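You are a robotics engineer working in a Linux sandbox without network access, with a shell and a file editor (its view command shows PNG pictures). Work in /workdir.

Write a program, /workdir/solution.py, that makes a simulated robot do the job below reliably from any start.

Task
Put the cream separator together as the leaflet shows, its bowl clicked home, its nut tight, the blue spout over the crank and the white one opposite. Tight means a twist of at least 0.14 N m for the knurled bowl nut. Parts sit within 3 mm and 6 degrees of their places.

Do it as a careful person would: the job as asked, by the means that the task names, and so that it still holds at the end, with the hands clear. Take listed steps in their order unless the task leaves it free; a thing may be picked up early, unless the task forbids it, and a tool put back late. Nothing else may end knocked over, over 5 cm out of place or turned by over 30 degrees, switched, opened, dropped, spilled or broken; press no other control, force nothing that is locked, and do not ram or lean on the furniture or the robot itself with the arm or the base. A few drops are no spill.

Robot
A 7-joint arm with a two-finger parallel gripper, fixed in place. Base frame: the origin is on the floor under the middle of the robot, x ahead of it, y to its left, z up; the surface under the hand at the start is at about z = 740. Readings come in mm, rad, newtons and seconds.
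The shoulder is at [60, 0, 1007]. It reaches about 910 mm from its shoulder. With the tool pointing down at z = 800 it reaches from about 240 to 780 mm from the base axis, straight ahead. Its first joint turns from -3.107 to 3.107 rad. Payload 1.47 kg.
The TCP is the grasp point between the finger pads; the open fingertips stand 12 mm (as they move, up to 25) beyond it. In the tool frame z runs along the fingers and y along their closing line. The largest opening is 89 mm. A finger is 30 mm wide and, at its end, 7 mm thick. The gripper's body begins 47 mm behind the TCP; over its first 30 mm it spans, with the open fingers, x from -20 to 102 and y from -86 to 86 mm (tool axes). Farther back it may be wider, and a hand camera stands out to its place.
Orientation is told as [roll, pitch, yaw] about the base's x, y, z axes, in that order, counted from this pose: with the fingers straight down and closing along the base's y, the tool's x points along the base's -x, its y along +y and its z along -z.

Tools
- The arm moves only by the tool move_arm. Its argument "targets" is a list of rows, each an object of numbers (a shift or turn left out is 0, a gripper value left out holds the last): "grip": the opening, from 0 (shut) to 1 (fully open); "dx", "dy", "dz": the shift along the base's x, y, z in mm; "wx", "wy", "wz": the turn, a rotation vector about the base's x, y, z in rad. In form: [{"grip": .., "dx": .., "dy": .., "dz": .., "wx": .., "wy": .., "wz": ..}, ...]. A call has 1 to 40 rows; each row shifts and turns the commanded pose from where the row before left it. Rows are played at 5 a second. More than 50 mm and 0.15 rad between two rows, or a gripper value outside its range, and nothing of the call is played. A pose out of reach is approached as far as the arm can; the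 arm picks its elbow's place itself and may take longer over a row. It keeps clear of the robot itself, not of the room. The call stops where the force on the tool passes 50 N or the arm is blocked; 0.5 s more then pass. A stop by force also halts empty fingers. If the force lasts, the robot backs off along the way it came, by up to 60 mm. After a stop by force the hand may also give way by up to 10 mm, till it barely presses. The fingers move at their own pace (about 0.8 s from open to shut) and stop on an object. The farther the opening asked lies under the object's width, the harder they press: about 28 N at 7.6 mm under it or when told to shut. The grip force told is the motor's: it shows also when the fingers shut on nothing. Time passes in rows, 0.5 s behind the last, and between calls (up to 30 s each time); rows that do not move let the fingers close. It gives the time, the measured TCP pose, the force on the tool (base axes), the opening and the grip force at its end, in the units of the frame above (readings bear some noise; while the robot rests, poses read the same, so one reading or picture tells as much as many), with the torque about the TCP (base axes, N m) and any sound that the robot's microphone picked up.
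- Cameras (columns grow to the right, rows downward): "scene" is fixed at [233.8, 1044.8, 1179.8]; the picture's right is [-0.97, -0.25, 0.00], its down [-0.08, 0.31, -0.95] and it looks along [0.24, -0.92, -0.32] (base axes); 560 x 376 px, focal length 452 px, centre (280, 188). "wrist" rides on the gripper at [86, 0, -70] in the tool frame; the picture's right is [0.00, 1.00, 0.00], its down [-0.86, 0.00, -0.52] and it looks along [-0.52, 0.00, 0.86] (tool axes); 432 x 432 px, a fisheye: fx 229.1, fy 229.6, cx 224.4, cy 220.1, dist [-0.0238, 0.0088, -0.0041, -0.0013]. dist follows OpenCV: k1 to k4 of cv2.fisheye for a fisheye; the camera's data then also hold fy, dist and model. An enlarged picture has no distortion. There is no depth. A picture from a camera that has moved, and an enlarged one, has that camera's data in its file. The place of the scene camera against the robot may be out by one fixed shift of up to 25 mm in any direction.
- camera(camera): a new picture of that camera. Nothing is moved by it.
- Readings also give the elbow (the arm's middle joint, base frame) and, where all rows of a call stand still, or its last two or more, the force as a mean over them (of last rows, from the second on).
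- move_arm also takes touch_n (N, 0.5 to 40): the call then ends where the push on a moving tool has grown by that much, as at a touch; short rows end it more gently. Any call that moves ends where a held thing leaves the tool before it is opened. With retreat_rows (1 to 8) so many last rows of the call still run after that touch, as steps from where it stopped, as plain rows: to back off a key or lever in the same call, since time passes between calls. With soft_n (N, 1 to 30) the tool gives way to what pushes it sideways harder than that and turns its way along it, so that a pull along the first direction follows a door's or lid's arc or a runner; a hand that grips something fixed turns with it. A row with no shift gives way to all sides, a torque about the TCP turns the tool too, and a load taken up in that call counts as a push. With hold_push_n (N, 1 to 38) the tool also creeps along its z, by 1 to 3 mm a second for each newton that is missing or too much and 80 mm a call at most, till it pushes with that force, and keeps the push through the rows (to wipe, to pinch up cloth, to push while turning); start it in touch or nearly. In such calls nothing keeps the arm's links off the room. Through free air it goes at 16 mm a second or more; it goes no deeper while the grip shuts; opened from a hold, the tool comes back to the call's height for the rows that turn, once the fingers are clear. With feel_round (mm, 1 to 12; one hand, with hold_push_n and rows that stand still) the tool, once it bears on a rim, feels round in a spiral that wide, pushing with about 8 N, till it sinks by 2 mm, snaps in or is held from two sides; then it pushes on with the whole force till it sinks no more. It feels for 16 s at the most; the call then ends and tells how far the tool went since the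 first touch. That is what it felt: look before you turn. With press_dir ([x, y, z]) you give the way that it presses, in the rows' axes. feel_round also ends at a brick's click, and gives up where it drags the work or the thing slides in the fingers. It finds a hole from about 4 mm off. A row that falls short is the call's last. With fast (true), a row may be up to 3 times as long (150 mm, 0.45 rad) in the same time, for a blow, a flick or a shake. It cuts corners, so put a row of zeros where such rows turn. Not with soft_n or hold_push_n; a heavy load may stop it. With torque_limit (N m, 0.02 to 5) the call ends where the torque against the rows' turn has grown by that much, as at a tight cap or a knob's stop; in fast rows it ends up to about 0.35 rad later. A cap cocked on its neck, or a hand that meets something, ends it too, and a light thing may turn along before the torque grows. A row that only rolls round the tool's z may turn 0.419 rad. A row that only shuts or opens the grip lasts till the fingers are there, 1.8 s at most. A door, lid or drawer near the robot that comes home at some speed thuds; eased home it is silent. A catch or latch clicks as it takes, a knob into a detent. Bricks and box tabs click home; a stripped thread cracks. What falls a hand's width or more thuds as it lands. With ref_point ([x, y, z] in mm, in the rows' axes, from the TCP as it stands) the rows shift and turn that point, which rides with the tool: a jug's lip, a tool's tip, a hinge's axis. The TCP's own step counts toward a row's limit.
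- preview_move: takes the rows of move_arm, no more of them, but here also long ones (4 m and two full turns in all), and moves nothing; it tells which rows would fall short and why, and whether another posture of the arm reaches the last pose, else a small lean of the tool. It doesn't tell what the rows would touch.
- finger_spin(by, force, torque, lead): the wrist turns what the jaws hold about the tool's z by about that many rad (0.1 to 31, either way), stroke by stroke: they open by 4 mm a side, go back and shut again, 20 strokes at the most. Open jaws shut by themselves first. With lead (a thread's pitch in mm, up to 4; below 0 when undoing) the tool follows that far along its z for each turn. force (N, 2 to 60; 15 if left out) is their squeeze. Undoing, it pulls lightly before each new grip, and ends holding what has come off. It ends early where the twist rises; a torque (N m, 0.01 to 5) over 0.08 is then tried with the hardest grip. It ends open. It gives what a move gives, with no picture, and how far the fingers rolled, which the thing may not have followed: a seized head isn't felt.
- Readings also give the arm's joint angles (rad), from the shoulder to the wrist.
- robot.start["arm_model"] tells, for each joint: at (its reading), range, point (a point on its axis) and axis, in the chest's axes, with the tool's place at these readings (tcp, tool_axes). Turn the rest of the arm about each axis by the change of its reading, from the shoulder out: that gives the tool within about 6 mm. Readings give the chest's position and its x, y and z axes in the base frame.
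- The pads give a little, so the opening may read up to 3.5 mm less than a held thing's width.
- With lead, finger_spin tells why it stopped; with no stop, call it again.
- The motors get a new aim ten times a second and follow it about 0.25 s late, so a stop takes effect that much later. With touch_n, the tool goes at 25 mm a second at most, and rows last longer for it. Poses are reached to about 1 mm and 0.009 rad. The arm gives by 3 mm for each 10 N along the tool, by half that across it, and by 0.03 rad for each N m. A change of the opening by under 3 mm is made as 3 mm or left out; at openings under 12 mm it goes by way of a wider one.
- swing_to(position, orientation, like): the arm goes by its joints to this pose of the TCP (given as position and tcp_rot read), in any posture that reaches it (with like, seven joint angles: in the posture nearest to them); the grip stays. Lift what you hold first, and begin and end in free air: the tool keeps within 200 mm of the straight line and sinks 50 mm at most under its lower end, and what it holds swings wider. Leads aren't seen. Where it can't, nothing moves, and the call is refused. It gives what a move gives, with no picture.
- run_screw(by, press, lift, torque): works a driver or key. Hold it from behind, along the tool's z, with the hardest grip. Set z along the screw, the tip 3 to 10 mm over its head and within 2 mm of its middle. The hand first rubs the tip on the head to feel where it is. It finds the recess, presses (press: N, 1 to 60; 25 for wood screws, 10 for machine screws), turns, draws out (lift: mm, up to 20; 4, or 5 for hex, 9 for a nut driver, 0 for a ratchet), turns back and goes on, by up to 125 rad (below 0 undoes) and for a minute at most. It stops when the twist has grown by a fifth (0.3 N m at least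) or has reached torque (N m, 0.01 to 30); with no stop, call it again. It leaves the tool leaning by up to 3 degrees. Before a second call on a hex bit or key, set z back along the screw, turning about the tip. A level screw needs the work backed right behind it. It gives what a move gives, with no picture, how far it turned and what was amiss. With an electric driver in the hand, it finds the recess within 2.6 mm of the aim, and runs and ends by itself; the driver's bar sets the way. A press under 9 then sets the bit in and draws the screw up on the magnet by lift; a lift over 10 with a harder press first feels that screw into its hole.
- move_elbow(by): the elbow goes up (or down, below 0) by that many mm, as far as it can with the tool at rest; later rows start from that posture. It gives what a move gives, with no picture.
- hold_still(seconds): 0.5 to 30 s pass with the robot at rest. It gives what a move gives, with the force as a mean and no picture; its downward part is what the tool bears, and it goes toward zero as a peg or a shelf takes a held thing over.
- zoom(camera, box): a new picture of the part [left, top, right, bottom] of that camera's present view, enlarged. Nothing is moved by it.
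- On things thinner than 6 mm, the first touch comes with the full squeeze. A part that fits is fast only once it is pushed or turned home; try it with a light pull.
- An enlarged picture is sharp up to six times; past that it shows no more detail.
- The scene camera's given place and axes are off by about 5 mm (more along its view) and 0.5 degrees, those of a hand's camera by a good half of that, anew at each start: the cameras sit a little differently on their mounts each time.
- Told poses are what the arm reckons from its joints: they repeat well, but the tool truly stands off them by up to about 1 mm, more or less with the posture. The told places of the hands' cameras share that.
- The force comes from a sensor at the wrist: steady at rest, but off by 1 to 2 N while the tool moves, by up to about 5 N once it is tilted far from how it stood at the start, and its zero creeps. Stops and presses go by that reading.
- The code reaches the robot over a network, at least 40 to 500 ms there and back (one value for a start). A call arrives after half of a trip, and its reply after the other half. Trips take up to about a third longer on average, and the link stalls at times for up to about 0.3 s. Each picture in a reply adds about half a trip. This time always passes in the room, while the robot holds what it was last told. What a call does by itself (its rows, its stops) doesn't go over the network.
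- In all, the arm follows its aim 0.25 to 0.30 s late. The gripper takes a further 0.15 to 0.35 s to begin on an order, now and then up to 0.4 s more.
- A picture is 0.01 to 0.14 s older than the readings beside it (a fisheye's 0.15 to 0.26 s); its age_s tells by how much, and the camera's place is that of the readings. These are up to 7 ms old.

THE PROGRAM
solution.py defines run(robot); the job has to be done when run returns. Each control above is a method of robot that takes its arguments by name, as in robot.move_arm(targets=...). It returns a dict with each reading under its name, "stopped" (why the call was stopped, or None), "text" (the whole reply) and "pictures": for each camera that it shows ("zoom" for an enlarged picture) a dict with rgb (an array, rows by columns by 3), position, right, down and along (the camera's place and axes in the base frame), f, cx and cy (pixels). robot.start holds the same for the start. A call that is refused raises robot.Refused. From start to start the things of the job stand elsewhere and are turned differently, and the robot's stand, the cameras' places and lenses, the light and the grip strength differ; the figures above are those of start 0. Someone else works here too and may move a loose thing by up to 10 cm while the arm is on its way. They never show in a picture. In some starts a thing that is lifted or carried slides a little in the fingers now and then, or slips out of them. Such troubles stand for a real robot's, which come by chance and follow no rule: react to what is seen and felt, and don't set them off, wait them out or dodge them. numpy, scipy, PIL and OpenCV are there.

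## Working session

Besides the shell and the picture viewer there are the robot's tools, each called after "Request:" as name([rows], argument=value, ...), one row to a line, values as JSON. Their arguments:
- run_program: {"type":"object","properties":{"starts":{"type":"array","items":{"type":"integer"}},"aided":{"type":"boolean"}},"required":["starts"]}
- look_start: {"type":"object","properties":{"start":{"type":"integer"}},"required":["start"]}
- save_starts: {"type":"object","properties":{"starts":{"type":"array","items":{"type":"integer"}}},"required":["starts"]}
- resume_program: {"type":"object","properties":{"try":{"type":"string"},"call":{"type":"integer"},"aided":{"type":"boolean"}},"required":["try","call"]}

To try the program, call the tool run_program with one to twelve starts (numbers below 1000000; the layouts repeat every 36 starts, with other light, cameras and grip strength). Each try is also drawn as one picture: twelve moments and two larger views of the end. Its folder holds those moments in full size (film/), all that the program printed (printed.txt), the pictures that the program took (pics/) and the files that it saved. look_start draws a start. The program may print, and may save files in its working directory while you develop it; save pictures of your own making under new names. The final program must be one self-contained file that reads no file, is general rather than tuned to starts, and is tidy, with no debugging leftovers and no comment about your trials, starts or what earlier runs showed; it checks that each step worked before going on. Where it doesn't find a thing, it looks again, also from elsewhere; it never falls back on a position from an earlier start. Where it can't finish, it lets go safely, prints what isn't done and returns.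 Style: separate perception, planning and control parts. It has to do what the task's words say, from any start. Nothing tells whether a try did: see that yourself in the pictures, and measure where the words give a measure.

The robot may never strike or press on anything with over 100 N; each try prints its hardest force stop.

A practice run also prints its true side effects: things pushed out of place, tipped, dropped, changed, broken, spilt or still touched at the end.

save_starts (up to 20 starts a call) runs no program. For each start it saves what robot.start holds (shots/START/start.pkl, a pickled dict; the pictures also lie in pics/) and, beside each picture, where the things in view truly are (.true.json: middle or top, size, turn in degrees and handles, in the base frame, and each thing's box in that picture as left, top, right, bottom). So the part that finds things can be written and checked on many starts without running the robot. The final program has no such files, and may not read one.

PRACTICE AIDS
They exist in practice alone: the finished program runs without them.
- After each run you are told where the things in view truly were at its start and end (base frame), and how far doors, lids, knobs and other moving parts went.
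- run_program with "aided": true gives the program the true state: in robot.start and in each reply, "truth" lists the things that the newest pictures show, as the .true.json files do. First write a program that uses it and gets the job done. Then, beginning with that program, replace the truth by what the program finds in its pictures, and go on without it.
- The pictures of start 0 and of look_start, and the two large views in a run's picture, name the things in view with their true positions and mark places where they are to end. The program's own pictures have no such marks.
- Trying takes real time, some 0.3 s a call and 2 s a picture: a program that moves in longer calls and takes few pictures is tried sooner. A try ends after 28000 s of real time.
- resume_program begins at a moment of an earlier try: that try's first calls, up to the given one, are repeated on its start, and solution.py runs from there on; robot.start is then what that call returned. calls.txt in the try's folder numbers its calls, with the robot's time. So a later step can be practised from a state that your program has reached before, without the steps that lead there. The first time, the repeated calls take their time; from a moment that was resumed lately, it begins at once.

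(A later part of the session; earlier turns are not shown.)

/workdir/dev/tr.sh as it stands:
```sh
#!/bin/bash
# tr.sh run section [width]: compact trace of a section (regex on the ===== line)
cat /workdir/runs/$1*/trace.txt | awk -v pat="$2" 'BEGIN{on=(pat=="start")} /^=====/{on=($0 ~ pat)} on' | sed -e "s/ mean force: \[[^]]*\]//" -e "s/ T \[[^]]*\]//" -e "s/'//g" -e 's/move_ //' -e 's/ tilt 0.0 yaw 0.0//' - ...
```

```bash
cd /workdir; cat dev/src/20_models.py
```

```text
# ======================================================================== the things

class Shape:
    """A turned part. Its profile runs from the foot up the outside and down the inside, as rows
    (radius, height, rim, colour of the face that follows); a rim shows as no edge (0), as a sharp one (1),
    only at its far side (2) or only from below (3). Attachments are other shapes fixed to it, each with its pose."""

    def __init__(self, rows, attachments=()):
        self.profile = np.array([row[:2] for row in rows] + [rows[0][:2]], float)
        self.rims = [row[:3] for row in rows if row[2]]
        self.colours = [row[3] for row in rows]
        self.attachments = attachments
        self.radius, self.height = self.profile.max(0)

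    def hides(self, points, eye):
        """Which points the part itself hides from the eye (all in the part's frame)."""
        start, along = self.profile[:-1], np.diff(self.profile, axis=0)
        length = np.linalg.norm(along, axis=1)
        along = along / length[:, None]
        nr, nz = along[:, 1] + 1e-4, -along[:, 0]
        p, d = points[:, None], unit(eye - points)[:, None]
        h = nr * start[:, 0] + nz * (start[:, 1] - p[..., 2])
        a = nr ** 2 * (d[..., :2] ** 2).sum(-1) - (nz * d[..., 2]) ** 2 + 1e-18
        b = nr ** 2 * (p[..., :2] * d[..., :2]).sum(-1) + h * nz * d[..., 2]
        c = nr ** 2 * (p[..., :2] ** 2).sum(-1) - h ** 2
        root = np.sqrt(np.maximum(b * b - a * c, 0))
        hidden = np.zeros(len(points), bool)
        for t in ((root - b) / a, (-root - b) / a):
            hit = p + t[..., None] * d
            r, z = np.hypot(hit[..., 0], hit[..., 1]) - start[:, 0], hit[..., 2] - start[:, 1]
            s = r * along[:, 0] + z * along[:, 1]
            hidden |= ((t > 0.8) & (s >= 0) & (s <= length) & (np.abs(r * nr + z * nz) < 0.02)).any(1)
        return hidden

    def edges(self, eye, step):
        """Points and tangents along the rims and the side outlines that the eye sees."""
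        points, tangents = [np.zeros((0, 3))], [np.zeros((0, 3))]
        for r, z, rim in self.rims:
            a = np.linspace(0, 2 * math.pi, int(np.clip(2 * math.pi * r / step, 16, 180 / step)), endpoint=False)
            a = a[(rim == 1) | (rim == 2) & (np.cos(a - bearing(eye)) < 0) | (rim == 3) & (eye[2] < z)]
            points.append(np.c_[r * np.cos(a), r * np.sin(a), np.full(len(a), z)])
            tangents.append(np.c_[-np.sin(a), np.cos(a), 0 * a])
        for (r0, z0), (r1, z1) in zip(self.profile[:-1], self.profile[1:]):
            if z1 - z0 < 5 or min(r0, r1) == 0:
                continue
            cosine = (r0 + (eye[2] - z0) * (r1 - r0) / (z1 - z0)) / max(math.hypot(eye[0], eye[1]), 1e-6)
            if abs(cosine) < 0.9:
                count = int(np.clip((z1 - z0) / step * math.hypot(*unit(eye)[:2]), 1, 24))
                share = (np.arange(count)[:, None] + 0.5) / count
                for side in (-1, 1):
                    out = level(bearing(eye) + side * math.acos(cosine))
                    low, high = r0 * out + z0 * UP, r1 * out + z1 * UP
                    points.append(low + share * (high - low))
                    tangents.append(np.tile(unit(high - low), (count, 1)))
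        for shape, pose in self.attachments:
            p, t = shape.edges(pose.inverse().apply(eye), step)
            points.append(pose.apply(p))
            tangents.append(t @ pose.R.T)
        points, tangents = np.vstack(points), np.vstack(tangents)
        seen = ~self.hides(points, eye)
        return points[seen], tangents[seen]

    def patches(self, eye):
        """Points spread over the coloured faces that the eye sees, by colour."""
        found = {}
        for (r0, z0), (r1, z1), colour in zip(self.profile[:-1], self.profile[1:], self.colours):
            if colour:
                i = np.arange(12)
                share = 0.2 + 0.6 * i / 11
                r = r0 + share * (r1 - r0)
                points = np.c_[r * np.cos(2.4 * i), r * np.sin(2.4 * i), z0 + share * (z1 - z0)]
                found.setdefault(colour, []).append(points)
        for shape, pose in self.attachments:
            for colour, points in shape.patches(pose.inverse().apply(eye)).items():
                found.setdefault(colour, []).append(pose.apply(points))
        found = {colour: np.vstack(points) for colour, points in found.items()}
        found = {colour: points[~self.hides(points, eye)] for colour, points in found.items()}
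        return {colour: points for colour, points in found.items() if len(points)}

    def distance(self, points):
        """How far points (in the part's frame) lie from the part; below zero inside it."""
        start, along = self.profile[:-1], np.diff(self.profile, axis=0)
        offset = np.c_[np.hypot(points[:, 0], points[:, 1]), points[:, 2]][:, None] - start
        share = np.clip((offset * along).sum(2) / (along ** 2).sum(1), 0, 1)
        distance = np.linalg.norm(offset - share[..., None] * along, axis=2).min(1)
        across = offset[..., 1] / (along[:, 1] + 1e-9)
        crossings = ((across >= 0) & (across < 1) & (across * along[:, 0] > offset[..., 0])).sum(1)
        distance = np.where(crossings % 2, -distance, distance)
        for shape, pose in self.attachments:
            distance = np.minimum(distance, shape.distance(pose.inverse().apply(points)))
        return distance

    def skin(self):
        """Points spread over the part's rims."""
        a = np.linspace(0, 2 * math.pi, 16, endpoint=False)
        points = [np.c_[r * np.cos(a), r * np.sin(a), np.full(16, z)] for r, z in self.profile[:-1] if r > 0]
        return np.vstack(points + [pose.apply(shape.skin()) for shape, pose in self.attachments])

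    def lowest(self, R):
        """How far the part reaches under its origin when it is turned by R."""
        r, z = self.profile.T
        return float(np.max(r * math.hypot(R[2, 0], R[2, 1]) - z * R[2, 2]))


class Block:
    """A box that stands on its origin, as an obstacle."""

    def __init__(self, length, width, height):
        self.half = np.array([length, width, height]) / 2

    def distance(self, points):
        beyond = np.abs(points - UP * self.half[2]) - self.half
        return np.linalg.norm(np.maximum(beyond, 0), axis=1) + np.minimum(beyond.max(1), 0)


def rod(start, end, radii, colour):
    """An attachment: a plain rod between two points of a part."""
    start, end = np.array(start, float), np.array(end, float)
    length = float(np.linalg.norm(end - start))
    shape = Shape([(0, 0, 0, None), (radii[0], 0, 0, colour), (radii[1], length, 0, None), (0, length, 0, None)])
    return shape, Pose(start, turn_onto(UP, unit(end - start)))


BOLT = Shape([(0, 0, 0, None), (4.5, 0, 0, None), (4.5, 1.5, 1, "steel"), (0, 1.5, 0, None)])
BODY_ROWS = [(0, 0, 0, None), (45, 0, 0, None), (45, 10, 0, None), (33, 30, 0, None), (33, 90, 0, None), (56, 107.5, 0, "red"),
             (56, 135, 1, None), (53.3, 135, 1, None), (52, 134, 0, "red"), (52, 115, 0, "red"), (11, 115, 0, None),
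             (11, 123, 1, None), (5, 123, 0, None), (5, 139, 1, None), (3, 141, 1, None), (0, 141, 0, None)]
WHITE_ROWS = [(50, 0, 0, None), (51, 7.5, 0, None), (56, 7.5, 1, "white"), (56, 45.7, 1, "white"), (53, 46, 0, None),
              (51.9, 44.6, 1, None), (52, 29, 0, None), (48, 29, 0, "white"), (31.1, 47.4, 1, None),
              (31, 45, 0, None), (46, 27, 0, None), (46, 0, 0, None)]
BLUE_ROWS = [(50, 0, 0, None), (51, 7.5, 0, None), (56, 7.5, 1, "blue"), (56.1, 33, 1, None), (53.2, 33.2, 1, None),
             (52, 32, 1, "blue"), (52, 12, 0, None), (48, 12, 0, "blue"), (23.3, 29.4, 1, None), (23.2, 27, 0, None),
             (46, 10, 0, None), (46, 0, 0, None)]
PLUG_ROWS = [(5.8, 22, 0, "brass"), (5.8, 88.5, 0, None), (10.9, 88.5, 1, "black"), (10.9, 100.5, 0, None),
             (10.4, 102.5, 2, None), (7, 104.5, 0, "black"), (0, 104.5, 0, None)]

SHAPES = {
    "body": Shape(BODY_ROWS),
    "base": Shape([(5.3, 0, 0, None), (36, 0, 1, None), (36, 10, 1, "steel"), (29.5, 10, 0, None),
                   (29.5, 14, 1, "steel"), (9, 14, 0, None), (9, 66, 1, None), (8, 67, 1, None), (4, 67, 0, None),
                   (4, 82, 0, None), (3, 83, 1, None), (0, 83, 0, None), (0, 19, 0, None), (5.3, 19, 0, None)]),
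    "ring": Shape([(35, 0, 1, None), (35, 3, 1, "orange"), (30.1, 3, 1, None), (30.1, 0, 0, None)]),
    "carrier": Shape([(26, 0, 3, None), (26, 2.5, 1, "steel"), (16.5, 12, 1, "steel"), (12.5, 12, 0, None),
                      (12.5, 41.5, 0, None), (11.2, 44, 1, None), (9.5, 44, 1, None), (9.5, 0, 0, None)]),
    "disc": Shape([(27, 0, 3, None), (27, 1.5, 1, "steel"), (16.5, 12, 1, "steel"), (13.9, 12, 1, None),
                   (13.2, 11.2, 0, None), (13.2, 9.5, 3, None), (16, 9.5, 0, "steel"), (25.5, 0, 0, None)]),
    "top disc": Shape([(27, 0, 3, None), (27, 1.5, 1, "brass"), (16.5, 12, 1, None), (15.5, 12, 0, "brass"),
                       (15.5, 25, 1, None), (13.1, 25, 1, None), (13.1, 9.5, 3, None), (16, 9.5, 0, "brass"),
                       (25.5, 0, 0, None)]),
    "hood": Shape([(34, 0, 1, None), (34, 31.6, 1, "steel"), (19.4, 46.1, 1, None), (19.4, 57.1, 1, "steel"),
                   (9.6, 57.1, 1, None), (9.6, 52, 0, None), (17, 52, 0, None), (17, 45, 0, None), (31, 31, 0, None),
                   (31, 0, 0, None)]),
    "nut": Shape([(12, 0, 3, None), (12, 2.5, 0, None), (15.7, 2.5, 1, "brass"), (15.7, 14.5, 1, "brass"),
                  (4.25, 14.5, 1, None), (4.25, 0, 3, "brass")]),
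    "white spout": Shape(WHITE_ROWS),
    "blue spout": Shape(BLUE_ROWS),
    "chamber": Shape([(50, 0, 0, None), (51, 7, 0, None), (56, 7, 0, None), (56, 10.2, 1, "steel"),
                      (43.8, 10.2, 0, None), (43.8, 47.2, 1, None), (41, 47.2, 1, None), (40, 46.2, 1, None),
                      (40, 23.2, 0, "steel"), (2.7, 23.2, 1, None), (2.7, 20, 0, None), (46, 7, 0, None)]),
    "float": Shape([(0, 0, 0, "brass"), (30, 0, 0, None), (35, 2, 3, None), (35, 6.2, 1, "brass"), (6.5, 9, 0, None),
                    (6.5, 20.2, 1, None), (5.5, 21.2, 1, None), (0, 21.2, 0, None)]),
    "tank": Shape([(7, 0, 0, None), (39, 0, 0, None), (39, 8, 0, None), (46, 9, 0, None), (72.6, 39.2, 1, None),
                   (79.3, 87, 1, None), (77.5, 88, 0, None), (75, 88, 1, "steel"), (69, 40, 0, "steel"),
                   (44, 12, 1, None), (10.9, 12, 0, None), (10.9, 32, 1, None), (7.9, 32, 1, None), (7, 30, 0, None)]),
    "plug": Shape([(0, 0, 0, None), (4.5, 0, 0, None), (5.8, 2, 1, None)] + PLUG_ROWS),
}

# The same things as they show while they stand in their places: a socket hides the plug's foot.
STANDING = dict(SHAPES, plug=Shape([(0, 22, 0, None)] + PLUG_ROWS))

# The same things with what shows how they are turned: the crank and the tubes lie along their x.
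MARKED = {
    "body": Shape(BODY_ROWS, [(BOLT, Pose([x, y, 9.5])) for x in (-56, 56) for y in (-46, 46)]
                  + [rod((58, 0, 65), (84, 0, 65), (8, 8), "black")]),
    "white spout": Shape(WHITE_ROWS, [rod((58, 0, 33.7), (124, 0, 28.4), (9.3, 7.5), "white")]),
    "blue spout": Shape(BLUE_ROWS, [rod((58, 0, 20.8), (124, 0, 14.9), (7.45, 5.95), "blue")]),
}

# The same things with all that the hand has to keep clear of.
OUTLINES = dict(MARKED, body=Shape(BODY_ROWS, [(Block(140, 116, 11), Pose([0, 0, 0])),
                                               (Block(56, 60, 100), Pose([32, 0, 0])),
                                               (Block(30, 20, 76), Pose([72, 0, 0])),
                                               (Block(50, 28, 32), Pose([108, 0, 0]))]))

# The ring on the round block that fills it; four ribs of that block bear the ring.
RING_ON_STAND = Shape([(0, -12, 0, None), (27, -12, 0, None), (27, 3, 0, None), (0, 3, 0, None)],
                      [(SHAPES["ring"], Pose([0, 0, 0]))])
STAND = Shape([(0, 0, 0, None), (35, 0, 0, None), (35, 12, 0, None), (27, 15, 0, None), (0, 15, 0, None)])
PEG = Shape([(0, 0, 0, None), (15, 0, 0, None), (15, 35, 0, None), (10, 41, 0, None), (0, 41, 0, None)])

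# How high over the table a part's foot is while it waits on its peg or stand.
REST_HEIGHT = {"ring": 12.0, "disc": 25.0, "top disc": 25.0, "plug": 12.0}
RACK_HEIGHT = 12.0
TABLE_Z = 740.0

# The tilts at which a part comes to rest when it has fallen over.
FALLEN_TILTS = {"base": [1.99], "carrier": [1.9], "disc": [math.pi], "top disc": [2.03, math.pi],
                "hood": [1.57, math.pi], "nut": [1.57, math.pi], "float": [2.67], "plug": [1.51]}

# The parts in the leaflet's order.
ORDER = (["base", "ring", "carrier"] + ["disc"] * 7
         + ["top disc", "hood", "nut", "white spout", "blue spout", "chamber", "float", "tank", "plug"])

# Where a part belongs: the height of its foot over the table when it is home and when it first meets
# a close fit on its way down, its tube's turn from the crank, and how proud it stands till it is made fast.
Seat = namedtuple("Seat", "home entry turn proud", defaults=(0.0, 0.0))
SEATS = {
    "base": Seat(123.0, 141, proud=1.7),
    "ring": Seat(133.2, 140),
    "carrier": Seat(137.2, 190),
    "disc": Seat(140.0, 172),
    "top disc": Seat(160.8, 172),
    "hood": Seat(136.2, 143),
    "nut": Seat(194.0, 206, proud=8.2),
    "white spout": Seat(127.8, 136, turn=math.pi),
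    "blue spout": Seat(166.0, 174),
    "chamber": Seat(192.0, 200),
    "float": Seat(214.7, 239),
    "tank": Seat(231.0, 239),
    "plug": Seat(243.2, 263),
}
DISC_PITCH = 3.0
THREAD_PITCH = 1.25


def model_of(kind):
    return MARKED.get(kind, SHAPES[kind])
```

```bash
cd /workdir; grep -n "=====" runs/056_start12/trace.txt | tail -3; dev/tr.sh 056_start12 ' plug' 230; echo; dev/tr.sh 056_start16 ' plug' 230
```

```text
667:===== 16 float
702:===== 17 tank
739:===== 18 plug
===== 18 plug
GRASP plug Grasp heading 0.21 (out 0.21) tip -0.15 side 0
 #548 swing {} t1007 [588.4, 111.8, 1121.2] F [-0.4, 0.1, -0.4] gap 13.2 0.1 
 #549 {d: [0.0, 0.0, 0.0], g: 39.6} t1008 [588.6, 111.8, 1120.5] F [0.1, 0.4, -0.5] gap 39.2 0.1
 #550 {d: [41.6, 8.8, -22.7]} t1010 [629.8, 120.1, 1097.5] F [-0.1, 0.5, -0.8] gap 39.2 0.1 
 #551 {d: [0.0, 0.0, -159.1]} t1011 [629.7, 120.1, 937.6] F [0.1, 0.5, -0.5] gap 39.2 0.1 
p147 SEE plug [633.32 120.28 752.  ] moved [ 1.32 -0.72  0.  ] share 0.90
 #553 {d: [1.3, -0.7, -43.0]} t1013 [631.3, 120.6, 895.8] F [-0.3, 1.0, 0.5] gap 39.2 0.1 
 #554 {touch_n: 4, d: [0.0, 0.0, -32.5]} t1015 [631.3, 119.4, 862.6] F [-0.1, 0.0, 0.0] gap 39.2 0.0 
p148 SEE plug [632.76 120.31 752.  ] moved [-0.56  0.03  0.  ] share 0.91
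 #556 {d: [0.0, 0.0, 0.0], g: 0.0} t1018 [631.4, 119.3, 863.0] F [-0.2, 0.6, 0.0] gap 22.0 27.4
 #557 {touch_n: 15, d: [0.0, 0.0, 25.0]} t1019 [631.3, 119.5, 888.4] F [0.0, 0.5, -1.0] gap 22.0 27.8 
 #558 {d: [0.0, 0.0, 35.0]} t1021 [631.5, 119.6, 922.1] F [-0.2, 0.2, -1.1] gap 22.0 27.7 
p149 HELD plug d [-0.2   0.04 -0.22] w [ 0.17 -0.12 -0.03] share 0.93 world [633.11 120.15 811.11] tilt 0.2 yaw 0.1
 #560 {d: [0.0, 0.0, 141.1]} t1025 [631.7, 119.5, 1063.9] F [-0.3, 0.4, -1.3] gap 22.0 27.9 
 #561 {d: [-121.1, -25.4, 141.1]} t1026 [510.4, 94.3, 1204.7] F [-0.1, 0.3, -1.5] gap 22.0 27.3 
 #562 swing {} t1029 [517.4, -46.5, 1204.8] F [-0.3, 0.3, -1.2] gap 22.0 28.3 
 #563 {d: [63.1, -6.4, 0.0]} t1030 [580.7, -52.3, 1205.6] F [-0.5, 0.5, -0.3] gap 22.0 27.5 
 #564 {d: [0.0, 0.0, -20.0]} t1031 [580.8, -52.1, 1185.4] F [-0.1, 0.3, -0.5] gap 22.0 27.6 
p150 HELD plug d [-0.12 -0.07  0.34] w [ 0.05  0.03 -0.01] share 0.84 world [ 581.03  -50.59 1073.46] tilt 0.1 yaw 74.3
 #566 {touch_n: 3, d: [0.0, 0.0, -64.1]} t1035 [580.8, -52.6, 1121.0] F [-0.2, 0.3, -1.1] gap 22.0 28.0 
p151 HELD plug d [ 0.44 -0.03 -0.28] w [-0.03  0.15  0.  ] share 0.82 world [ 580.98  -50.07 1009.76] tilt 0.3 yaw 74.3
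 #568 {d: [-0.3, -0.2, 0.3]} t1037 [580.9, -52.5, 1121.0] F [0.1, 0.3, -1.1] gap 22.0 27.6 
p152 HELD plug d [ 0.05  0.03 -0.13] w [-0.03 -0.04  0.  ] share 0.80 world [ 581.01  -50.01 1009.88] tilt 0.3 yaw 74.3
 #570 {d: [-0.3, -0.4, 0.1]} t1038 [580.3, -52.5, 1121.8] F [-0.2, 0.3, -0.9] gap 22.0 28.1 
p153 HELD plug d [-0.06  0.02  0.01] w [-0.01 -0.02  0.  ] share 0.82 world [ 579.59  -51.52 1010.76] tilt 0.5 yaw 74.2
 #572 {d: [0.5, -0.2, -0.8]} t1040 [581.1, -53.7, 1120.9] F [-0.3, 0.4, -0.9] gap 22.0 28.0 
 #573 {touch_n: 3, d: [0.0, 0.0, -17.2]} t1041 [580.8, -53.3, 1103.7] F [0.2, 0.4, -0.8] gap 22.0 27.7 
 #574 {touch_n: 3, d: [0.0, 0.0, -12.0]} t1043 [581.2, -53.5, 1094.5] F [-0.2, 0.1, -0.4] gap 22.0 27.4 TOUCH
 #575 {d: [0.0, 0.0, 0.0], g: 34.2} t1045 [581.2, -53.5, 1094.5] F [-0.2, 0.2, -0.2] gap 34.8 0.0
 #576 {d: [-0.1, -0.0, 70.5]} t1046 [580.5, -53.3, 1164.5] F [-0.2, 0.4, 0.0] gap 34.8 0.1 
p154 ! OFF plug [-3.92  0.99  1.45] tilt 1.4 yaw 0.0 share 0.85
 #578 swing {} t1052 [580.8, -51.2, 1162.9] F [0.0, 0.3, -0.2] gap 34.8 0.0 
 #579 {d: [0.0, 0.0, 0.0], g: 88.8} t1053 [580.9, -50.8, 1162.9] F [-0.1, 0.3, 0.0] gap 88.8 0.0
p155  #581 swing {} t1057 [581.1, -50.8, 1163.4] F [-0.2, 0.5, -0.1] gap 88.8 0.1 
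p156 ON plug [-0.16  0.84 -1.16] tilt 0.1 yaw -0.0 share 0.77
 #583 hold_ {seconds: 0.5} t1059 [581.3, -50.8, 1162.9] F [-0.2, 0.2, -0.1] gap 88.8 0.1
== checkpoint 18 call 583
 #584 swing {} t1062 [460.4, 0.1, 1196.4] F [-0.4, 0.3, 0.0] gap 88.8 0.0 
! done

===== 18 plug
GRASP plug Grasp heading 0.58 (out 0.33) tip -0.15 side 0
 #587 swing {} t1006 [570.6, 176.6, 1119.4] F [0.7, 0.7, -0.2] gap 14.0 0.1 
 #588 {d: [0.0, 0.0, 0.0], g: 39.6} t1008 [570.7, 176.3, 1119.4] F [0.6, 0.4, -0.2] gap 39.9 0.1
 #589 {d: [40.7, 14.0, -22.7]} t1010 [611.4, 190.0, 1097.4] F [0.4, 0.6, -0.6] gap 39.9 0.0 
 #590 {d: [0.0, 0.0, -158.6]} t1011 [610.7, 189.4, 938.5] F [-0.1, 0.5, -0.9] gap 39.9 0.1 
p158 SEE plug [614.72 191.56 752.  ] moved [1.72 0.56 0.  ] share 0.90
 #592 {d: [1.7, 0.6, -43.0]} t1013 [612.9, 190.4, 896.3] F [0.5, 0.6, 0.5] gap 39.9 0.1 
 #593 {touch_n: 4, d: [0.0, 0.0, -32.5]} t1015 [612.7, 190.5, 863.6] F [0.4, 0.7, -0.1] gap 39.9 0.0 
p159 SEE plug [614.34 191.57 752.  ] moved [-0.37  0.01  0.  ] share 0.89
 #595 {d: [0.0, 0.0, 0.0], g: 0.0} t1017 [612.7, 190.6, 863.9] F [0.2, 0.6, 0.0] gap 21.7 28.2
 #596 {touch_n: 15, d: [0.0, 0.0, 25.0]} t1019 [612.4, 190.4, 888.8] F [0.4, 0.5, -0.8] gap 21.7 27.4 
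 #597 {d: [0.0, 0.0, 35.0]} t1020 [612.3, 190.1, 922.0] F [0.3, 0.0, -1.3] gap 21.7 26.9 
p160 HELD plug d [-0.83  0.21  0.06] w [-0.33 -0.17  0.05] share 0.92 world [614.27 191.29 811.66] tilt 0.3 yaw 0.1
 #599 {d: [0.0, 0.0, 141.3]} t1023 [612.9, 190.0, 1062.3] F [0.1, 0.9, -2.3] gap 21.7 28.2 
 #600 {d: [-118.1, -40.7, 141.3]} t1024 [494.3, 150.0, 1205.8] F [0.1, 0.8, -0.8] gap 21.7 28.2 
 #601 swing {} t1027 [517.4, 42.3, 1205.6] F [0.3, 0.0, -1.5] gap 21.7 28.6 
 #602 {d: [63.1, 5.9, 0.0]} t1028 [580.7, 48.0, 1206.1] F [0.0, 0.3, -0.5] gap 21.7 27.7 
 #603 {d: [0.0, 0.0, -20.0]} t1029 [580.9, 48.5, 1186.4] F [0.4, 0.6, -0.3] gap 21.7 28.0 
p161 HELD plug d [-0.2  -0.07  0.25] w [ 0.06 -0.   -0.01] share 0.94 world [ 580.41   49.8  1073.33] tilt 0.1 yaw 63.9
 #605 {touch_n: 3, d: [0.0, 0.0, -63.6]} t1032 [581.3, 48.2, 1121.8] F [0.5, 0.2, -0.9] gap 21.7 28.3 
p162 HELD plug d [ 0.44  0.02 -0.39] w [-0.06  0.12  0.01] share 0.87 world [ 580.53   50.2  1010.15] tilt 0.1 yaw 63.9
 #607 {touch_n: 3, d: [0.0, 0.0, -17.6]} t1035 [581.2, 48.2, 1104.1] F [0.2, 0.4, -0.8] gap 21.7 27.4 
 #608 {touch_n: 3, d: [0.0, 0.0, -12.0]} t1037 [581.4, 48.2, 1095.0] F [0.2, 0.4, -0.2] gap 21.7 28.2 TOUCH
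 #609 {d: [0.0, 0.0, 0.0], g: 34.2} t1038 [581.4, 48.2, 1095.0] F [0.4, 0.2, -0.5] gap 34.3 0.0
 #610 {d: [0.4, -0.0, 70.5]} t1039 [581.4, 48.2, 1164.8] F [0.6, 0.1, 0.0] gap 34.3 0.1 
p163 ! OFF plug [-4.85 -0.06 -2.74] tilt 3.7 yaw -0.0 share 0.91
 #612 swing {} t1044 [580.2, 50.0, 1162.8] F [0.3, 0.6, -0.2] gap 34.3 0.0 
 #613 {d: [0.0, 0.0, 0.0], g: 88.8} t1046 [580.0, 49.8, 1162.1] F [0.2, 0.4, -0.3] gap 88.9 0.1
p164  #615 swing {} t1050 [580.3, 49.7, 1161.8] F [0.3, 0.4, -0.5] gap 88.9 0.0 
p165 ON plug [ 0.18  0.43 -0.91] tilt 0.1 yaw -0.0 share 0.79
 #617 hold_ {seconds: 0.5} t1052 [580.4, 49.8, 1162.0] F [0.1, 0.4, -0.5] gap 88.9 0.0
== checkpoint 18 call 617
 #618 swing {} t1054 [459.5, -0.2, 1196.7] F [0.4, 0.6, -0.3] gap 88.9 0.0 
! done
```

```bash
cd /workdir; dev/tr.sh 056_start15 ' white' 190 | grep -v "^ #.*swing" | cut -c1-190
```

```text
===== 13 white spout
GRASP white spout Grasp heading -0.26 (out -0.51) tip 0.00 side -1
 #434 {d: [0.0, 0.0, 0.0], g: 13.0} t803 [501.6, -309.7, 1006.4] F [0.8, 0.5, -0.4] gap 13.2 0.1
 #435 {d: [0.0, 0.0, -139.0]} t804 [501.1, -309.2, 868.0] F [0.6, 0.6, -0.1] gap 13.2 0.1 
p117 SEE white spout [ 514.81 -258.75  740.  ] tilt 0.0 yaw 41.5 moved [-0.19 -1.75  0.  ] share 0.92
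 #437 {d: [-0.2, -1.7, -43.0]} t806 [500.1, -311.4, 824.1] F [0.5, 0.4, -0.5] gap 13.2 0.0 
 #438 {touch_n: 4, d: [0.0, 0.0, -20.9]} t808 [500.3, -311.4, 803.4] F [0.7, 0.6, -0.5] gap 13.2 0.1 
p118 SEE white spout [ 514.62 -258.65  740.  ] tilt 0.0 yaw 41.5 moved [-0.19  0.1   0.  ] share 0.72
 #440 {d: [0.0, 0.0, 0.0], g: 0.0} t811 [500.3, -311.3, 803.6] F [1.1, 0.8, -0.7] gap 5.6 27.1
 #441 {touch_n: 15, d: [0.0, 0.0, 25.0]} t812 [500.4, -311.6, 828.5] F [0.5, 0.5, -2.1] gap 5.6 26.9 
 #442 {d: [0.0, 0.0, 35.0]} t813 [500.6, -311.1, 862.8] F [0.4, 0.7, -1.7] gap 5.6 27.4 
p119 ! SLID white spout d [-0.72  2.17 -1.35] w [-0.18 -0.52 -0.  ] share 0.77 world [ 514.59 -260.81  801.33] tilt 0.2 yaw 41.6
 #444 {d: [0.0, 0.0, 182.4]} t816 [500.7, -311.4, 1046.3] F [0.5, 0.5, -1.8] gap 5.6 27.3 
 #446 {d: [0.0, 0.0, -20.0]} t819 [657.5, -95.6, 1025.1] F [0.5, 0.5, -2.1] gap 5.6 27.0 
p120 HELD white spout d [0.01 0.47 0.46] w [-0.57 -0.05 -0.  ] share 0.77 world [629.47 -52.47 962.76] tilt 0.7 yaw 90.0
 #448 {d: [0.3, 1.1, -0.4]} t822 [658.3, -93.6, 1024.7] F [0.3, 0.4, -1.9] gap 5.6 26.8 
p121 HELD white spout d [-0.01  0.06  0.09] w [-0.1   0.01 -0.  ] share 0.77 world [629.25 -49.42 962.55] tilt 0.1 yaw 90.0
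 #450 {d: [0.2, -1.2, 0.5]} t823 [658.7, -94.9, 1024.8] F [0.5, 0.1, -1.7] gap 5.6 27.5 
p122 HELD white spout d [-0.    0.04  0.05] w [-0.05 -0.   -0.  ] share 0.77 world [630.07 -50.51 963.1 ] tilt 0.1 yaw 90.0
 #452 {touch_n: 3, d: [0.0, 0.0, -80.1]} t828 [658.9, -94.8, 944.7] F [0.5, 0.3, -1.9] gap 5.6 27.0 
p123 HELD white spout d [-0.05  0.25 -0.01] w [-0.22 -0.1   0.  ] share 0.70 world [630.   -51.01 882.86] tilt 0.2 yaw 90.0
 #454 {d: [-0.5, 0.0, -0.0]} t829 [658.8, -94.8, 945.0] F [0.6, 0.3, -1.9] gap 5.6 26.7 
p124 HELD white spout d [-0.02  0.14 -0.03] w [-0.14 -0.08  0.  ] share 0.71 world [630.17 -51.14 883.08] tilt 0.4 yaw 90.0
 #456 {d: [-0.7, -0.0, -0.4]} t831 [657.5, -94.3, 944.6] F [0.5, 0.9, -1.9] gap 5.6 27.7 
p125 HELD white spout d [ 0.04 -0.03  0.16] w [ 0.01  0.08 -0.  ] share 0.71 world [628.95 -50.21 882.77] tilt 0.0 yaw 90.0
 #458 {d: [0.5, -0.5, 0.2]} t832 [658.2, -95.4, 945.3] F [0.5, 0.5, -2.0] gap 5.6 26.7 
 #459 {touch_n: 3, d: [0.0, 0.0, -17.9]} t834 [658.8, -95.2, 931.6] F [0.7, 0.3, -0.2] gap 5.6 27.0 TOUCH
 #460 {d: [0.0, 0.0, 0.0], g: 10.9} t836 [658.7, -95.2, 931.6] F [0.5, 0.3, -0.6] gap 10.9 0.0
 #461 {d: [0.9, -1.0, 58.9]} t837 [658.8, -96.0, 990.9] F [1.0, 0.5, -0.2] gap 10.9 0.0 
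p126 ! OFF white spout [-0.38  0.65 -0.18] tilt 0.1 yaw 3.0 share 0.82
 #463 {d: [0.0, 0.0, 5.9]} t839 [658.7, -96.1, 997.1] F [0.6, 0.7, -0.7] gap 10.9 0.0 
 #465 {d: [0.0, 0.0, 0.0], g: 88.8} t842 [629.8, -50.7, 1022.7] F [0.7, 0.3, -0.6] gap 88.8 0.0
p127  #467 swing {} t846 [629.6, -50.7, 1022.3] F [0.6, 0.7, -1.0] gap 88.8 0.1 
p128 ! OFF white spout [-0.07  0.71  0.7 ] tilt 0.2 yaw 3.0 share 0.88
GRASP white spout Grasp heading 0.66 (out -0.09) tip 0.00 side 1
 #470 {d: [0.0, 0.0, 0.0], g: 13.0} t857 [595.5, -8.0, 995.3] F [0.6, 0.5, -0.6] gap 12.9 0.1
p129 SEE white spout [628.66 -50.58 868.5 ] tilt 0.2 yaw 93.0 moved [-0.08  0.23  0.  ] share 0.81
 #472 {d: [-0.2, 0.3, -43.0]} t859 [594.8, -7.4, 952.3] F [0.4, 0.2, -0.5] gap 12.9 0.1 
 #473 {touch_n: 4, d: [-0.0, 0.0, -20.9]} t860 [595.1, -7.8, 931.0] F [0.4, 0.6, -0.6] gap 12.9 0.0 
p130 SEE white spout [628.61 -50.53 868.5 ] tilt 0.2 yaw 92.5 moved [-0.05  0.05  0.  ] share 0.68
 #475 {d: [0.0, 0.0, 0.0], g: 0.0} t863 [595.6, -8.2, 931.4] F [2.0, -0.4, -0.8] gap 5.3 26.2
 #476 {touch_n: 15, d: [0.0, 0.0, 25.0]} t865 [595.0, -7.6, 956.4] F [0.7, 0.4, -2.0] gap 5.3 26.9 
 #477 {d: [0.0, 0.0, 69.5]} t866 [594.8, -7.2, 1026.2] F [0.5, 0.5, -2.1] gap 5.3 26.6 
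p131 HELD white spout d [-0.37 -0.49  0.49] w [-0.68  0.05  0.  ] share 0.85 world [627.18 -49.19 962.36] tilt 0.2 yaw 92.6
 #479 {d: [0.0, 0.0, 20.5]} t868 [594.7, -7.4, 1046.1] F [0.6, 0.3, -2.2] gap 5.3 26.6 
 #481 {d: [0.0, 0.0, -20.0]} t870 [598.9, -7.6, 1027.6] F [0.7, 0.4, -1.7] gap 5.3 26.8 
p132 HELD white spout d [ 0.02 -0.17  0.13] w [ 0.2  0.  -0. ] share 0.85 world [629.07 -50.51 962.61] tilt 0.1 yaw 90.1
 #483 {touch_n: 3, d: [0.0, 0.0, -79.9]} t874 [598.5, -7.6, 946.7] F [0.6, 0.7, -1.8] gap 5.3 26.8 
p133 HELD white spout d [-0.03 -0.08  0.1 ] w [ 0.16 -0.04 -0.  ] share 0.81 world [629.1  -50.53 883.  ] tilt 0.3 yaw 90.1
 #485 {touch_n: 3, d: [0.0, 0.0, -17.6]} t878 [599.0, -7.2, 931.3] F [0.5, 0.4, -0.5] gap 5.3 26.6 TOUCH
 #486 {d: [0.0, 0.0, 0.0], g: 10.9} t879 [599.0, -7.2, 931.6] F [0.5, 0.5, -0.3] gap 10.9 0.1
 #487 {d: [0.2, -0.0, 58.9]} t880 [599.3, -7.6, 989.7] F [1.0, 0.4, -1.1] gap 10.9 0.0 
p134 ! OFF white spout [1.06 0.01 0.66] tilt 0.7 yaw 5.0 share 0.83
 #489 {d: [0.0, 0.0, 5.2]} t882 [598.8, -7.3, 995.2] F [0.3, 0.6, -0.9] gap 10.9 0.0 
 #491 {d: [0.0, 0.0, 0.0], g: 88.8} t885 [629.1, -51.2, 1022.7] F [0.4, 0.6, -0.8] gap 88.4 0.1
p135  #493 swing {} t889 [629.0, -51.4, 1022.7] F [0.5, 0.7, -0.8] gap 88.4 0.0 
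p136 ON white spout [ 0.8  -0.19  0.53] tilt 0.2 yaw 1.0 share 0.88
 #495 hold_ {seconds: 0.5} t891 [629.0, -51.0, 1022.5] F [0.5, 0.4, -0.6] gap 88.4 0.0
== checkpoint 13 call 495
```

```bash
cd /workdir; cat dev/src/45_closeup.py
```

```text
# ======================================================================== perception: close looks

CLEAR_TUBE = 0.85


def by_score(thing):
    return thing.score


def is_clear(thing):
    """Whether enough of a thing's edges were found to trust its pose; the nut's knurl blurs its own."""
    return thing.score > (0.36 if thing.kind == "nut" else 0.55)


class Fitter:
    """Fits one part's shape to some pictures, within a slack of so many mm (for each axis) and rad."""

    def __init__(self, kind, pictures, shapes=STANDING):
        self.kind, self.shape, self.pictures = kind, shapes[kind], pictures

    def refined(self, pose, shift, tilt, reach=1.5):
        return Thing(self.kind, *fit(self.shape, pose, self.pictures, [*shift, tilt, tilt, 0], reach))

    def polished(self, thing, shift, tilt):
        """Rims that lie side by side can trap a fit, so it is begun anew from all round while that makes it clearer."""
        for _ in range(4):
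            middle = Pose(middle_of(thing), thing.pose.R)
            sight = unit(middle.p - self.pictures[0].camera.p)
            steps = [1.5 * axis for axis in np.eye(3)] + [1.5 * sight, 3.5 * sight]
            moves = [Pose(sign * step * np.sign(shift)) for step in steps for sign in (-1, 1)]
            moves += [middle @ Pose([0, 0, 0], R) @ middle.inverse() for R in tilts([tilt], 4) if tilt]
            other = max((self.refined(move @ thing.pose, shift, tilt) for move in moves), key=by_score)
            thing, gain = max(thing, other, key=by_score), other.score - thing.score
            if gain < 0.01:
                break
        return thing

    def best_of(self, poses, shifts, tolerance, shift, tilt):
        """Tries the poses under all the shifts and gives the clearest fit that the first, or the likeliest few, lead to."""
        tries = sorted((best_shift(self.shape, pose, shifts, self.pictures, tolerance) for pose in poses),
                       key=lambda entry: -entry[1])
        starts = poses[:1] + [pose for pose, score in tries[:4] if score > 0.1]
        best = max((self.refined(pose, shift, tilt) for pose in starts), key=by_score)
        return self.polished(best, shift, tilt) if tries[0][1] > 0.1 else best._replace(score=0.0)


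def locate(thing, pictures):
    """A thing at rest, as it is seen near the pose where it is believed to be. One view tells little of a slight
    tilt, so the thing is taken to stand upright on the table or its holder where that fits as well."""
    fitter, propped = Fitter(thing.kind, pictures), thing.pose.tilt > 0.005
    plain = thing.pose.R if is_fallen(thing.pose) else turn_onto(thing.pose.axis, UP) @ thing.pose.R
    found = fitter.best_of([thing.pose], square(10, 1.0), 0.7, [2, 2, 2 * propped], 0.05 * propped)
    if found.score < 0.7 and (thing.kind != "nut" or not is_clear(found)):
        poses = [resting(fitter.shape, R @ plain, floor_under(thing), middle_of(thing))
                 for R in tilts((0, 0.1, 0.22, 0.36), 10)]
        sight = middle_of(thing) - pictures[0].camera.p
        shifts = np.vstack([square(12, 1.5) + rise * sight / sight[2] for rise in (-7, 0, 7)])
        other = fitter.best_of(poses, shifts, 1.0, [2, 2, 2], 0.06)
        found = other if other.score > found.score + 0.1 else found
    if 0.005 < found.pose.tilt < 0.25:
        for floor in {TABLE_Z, TABLE_Z + REST_HEIGHT.get(thing.kind, 0)}:
            if abs(floor_under(found) - floor) < 8:
                upright = Pose([*middle_of(found)[:2], floor], plain)
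                other = fitter.best_of([upright], square(12, 1.0), 0.7, [2, 2, 0], 0)
                found = other if other.score > found.score - 0.06 else found
    if thing.kind in MARKED and is_clear(found):
        turned, clearness = find_turn(found, pictures)
        found = turned if clearness > CLEAR_TUBE else found
    return found


def locate_tipped_ring(ring, pictures):
    """The ring once it has been pushed off its stand at one side."""
    poses = [resting(SHAPES["ring"], R, TABLE_Z, ring.pose.p) for R in tilts((0, 0.2, 0.3, 0.4), 12)]
    poses += [Pose(ring.pose.p + UP * 1.5, R) for R in tilts((0.07,), 8)] + [ring.pose]
    return Fitter("ring", pictures).best_of(poses, square(24, 1.5), 1.0, [2, 2, 2], 0.06)


def rib_bearing(ring, picture):
    """The bearing of a rib of the ring's stand: the ribs' wood is redder than the table's."""
    angles = np.radians(np.arange(0, 360, 2.0))
    redness = picture.tints()[..., 0] - picture.tints()[..., 1]
    eye, votes = picture.camera.p - ring.pose.p, np.zeros(len(angles))
    for radius, height in ((28, 0), (29.3, 0), (35, -3), (35, -6), (35, -9)):
        spots = np.c_[radius * np.cos(angles), radius * np.sin(angles), np.full(len(angles), height)]
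        sight = spots[:, None] + np.arange(1, 30, 0.5)[:, None] * unit(eye - spots)[:, None]
        seen = RING_ON_STAND.distance(sight.reshape(-1, 3)).reshape(len(spots), -1).min(1) > 0.4
        seen &= picture.shows(ring.pose.p + spots)
        values = sample(redness, picture.project(ring.pose.p + spots))
        sides = np.maximum(np.roll(values, 6), np.roll(values, -6))
        votes += np.clip(values - sides, -0.05, 0.15) * (seen & np.roll(seen, 6) & np.roll(seen, -6))
    votes = sum(np.roll(votes.reshape(4, -1).sum(0), k) for k in range(-2, 3))
    return float(angles[votes.argmax()])


def locate_held(held, picture):
    """A part's pose in the tool's frame. It is looked for where it was, then wherever it may have slid;
    the farther that is, the clearer it has to be."""
    def worth(thing):
        return thing.score - 0.03 * min(np.linalg.norm(middle_of(thing) - middle_of(believed)), 4)

    fitter, believed = Fitter(held.kind, [picture], SHAPES), held._replace(pose=picture.tool @ held.pose)
    found = fitter.refined(believed.pose, [0.7, 0.7, 0.7], 0.012, 0.5)
    if found.score < held.score - 0.04:
        pads = Pose([0, 0, finger_reach(picture.gap) - 5])
        swings = [[0, angle, 0] for angle in (0, 0.06, -0.06, 0.13, -0.13, 0.22, -0.22, 0.35, -0.35)]
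        swings += [[angle, 0, 0] for angle in (0.04, -0.04, 0.1, -0.1, 0.17, -0.17, 0.26, -0.26)]
        poses = [picture.tool @ pads.turned(turn(swing)) @ pads.inverse() @ held.pose for swing in swings]
        slides = lattice(np.arange(-12, 13), [-1.5, 0, 1.5], np.arange(-10, 17)) @ picture.tool.R.T
        found = max(found, fitter.polished(found, [2, 2, 2], 0.04),
                    fitter.best_of(poses, slides, 0.7, [2, 2, 2], 0.04), key=worth)
    return found._replace(pose=picture.tool.inverse() @ found.pose)


def locate_on_machine(kind, seat, pictures):
    """A part on the machine's axis: on its seat, or else caught higher up or askew. A spout has to show its tube."""
    fitter = Fitter(kind, pictures)
    found = fitter.best_of([seat], lattice([-1, 0, 1], [-1, 0, 1], np.arange(-1, 2.1, 0.5)), 0.5, [1, 1, 1.5], 0.03)
    if found.score < 0.65 or not is_home(found, seat):
        poses = [seat.turned(R) for R in tilts((0, 0.1, 0.22), 8)]
        shifts = lattice(np.arange(-6, 7, 1.5), np.arange(-6, 7, 1.5), np.arange(-1, 16, 1.5))
        higher = fitter.best_of([seat], lattice([-1, 0, 1], [-1, 0, 1], np.arange(2, 70)), 0.7, [2, 2, 2], 0.05)
        for other in (higher, fitter.best_of(poses, shifts, 1.0, [2, 2, 2], 0.06)):
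            found = other if other.score > found.score + 0.08 else found
    if kind in MARKED and is_clear(found):
        found, clearness = find_turn(found, pictures)
        found = found._replace(score=found.score * (clearness > CLEAR_TUBE))
    return found


def is_home(thing, seat):
    """Whether a part sits well within the 3 mm and 6 degrees that the job allows."""
    offset = seat.inverse() @ thing.pose
    turned = abs(bearing(offset.R[:, 0])) if thing.kind in MARKED else 0.0
    play = 1.4 if thing.kind == "disc" else 2.0
    return abs(offset.p[2]) < play and apart(middle_of(thing), seat.p) < 2.4 and offset.tilt < 0.06 and turned < 0.045


def lies_between(thing, low, high):
    """Whether a part is home on a seat that may be anywhere between these two."""
    return is_home(thing, Pose([*low.p[:2], np.clip(thing.pose.p[2], low.p[2], high.p[2])], low.R))


class Scene:
    """What is known of the table: the machine, the parts on it, those that lie about, and what is in the way."""

    def __init__(self, body, pictures):
        self.body, self.machine, self.ground = body, body.pose, Ground(pictures)
        self.loose, self.mounted, self.mistakes, self.pegs, self.stand = [], [], [], [], None
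        self.update(pictures)
        self.ground.fence_off(self.loose + [body])

    def update(self, pictures, astray=False):
        """Drops the parts that new pictures leave in doubt, and looks in them for all that are missing."""
        self.loose = [thing for thing in self.loose if not is_in_doubt(thing, pictures)]
        self.loose += survey(pictures, self.ground, self.missing(), self.loose + [self.body], self.mistakes, astray)
        self.note_rack()

    def is_waiting(self, thing):
        """Whether a part sits level on its peg, in its socket or on its stand."""
        height = thing.pose.p[2] - TABLE_Z - REST_HEIGHT.get(thing.kind, math.inf)
        astray = thing.kind == "ring" and self.ground.over_rack(thing.pose.p[None])[0]
        return abs(height) < 3.5 and thing.pose.tilt < 0.15 and not astray

    def note_rack(self):
        """Places the rack by the parts that wait on it, unless its known pegs account for them."""
        waiting = [thing for thing in self.loose if self.is_waiting(thing) and thing.kind != "ring"]
        if sum(all(apart(thing.pose.p, peg.p) > 12 for peg in self.pegs) for thing in waiting) > 1:
            self.pegs, self.ground.rack = [Pose([*thing.pose.p[:2], TABLE_Z]) for thing in waiting], rack_under(waiting)

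    def missing(self):
        return Counter(ORDER) - Counter(thing.kind for thing in self.loose + self.mounted)

    def is_sure_of(self, kind):
        return not self.missing()[kind] and all(thing.score > FAIR_SCORE for thing in self.loose if thing.kind == kind)

    def next_of(self, kind):
        """The loose part of this kind that lies nearest to the machine, or None."""
        return min((thing for thing in self.loose if thing.kind == kind),
                   key=lambda thing: apart(thing.pose.p, self.machine.p), default=None)

    def forget(self, thing):
        self.loose = [other for other in self.loose if other is not thing]

    def seat(self, kind):
        """Where the next part of this kind belongs."""
        height = SEATS[kind].home + DISC_PITCH * sum(thing.kind == kind for thing in self.mounted)
        return self.machine @ Pose(UP * height, turn(UP * SEATS[kind].turn))

    def top(self):
        """The height of the highest thing on the table, which is the machine with what is on it."""
        return max(thing.pose.p[2] + SHAPES[thing.kind].height for thing in self.loose + self.mounted + [self.body])

    def obstacles(self, but=None):
        """All that the hand keeps clear of, but for a thing that it is after and the peg or stand that bears it."""
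        things = [thing for thing in self.loose + self.mounted + [self.body] if thing is not but]
        holders = [(PEG, peg) for peg in self.pegs] + [(STAND, self.stand)] * bool(self.stand)
        return ([(OUTLINES.get(thing.kind, SHAPES[thing.kind]), thing.pose) for thing in things]
                + [(shape, pose) for shape, pose in holders if not but or apart(pose.p, but.pose.p) > 0.8 * shape.radius]
                + [self.ground.rack] * bool(self.ground.rack) + [(self.ground, Pose([0, 0, 0]))])
```

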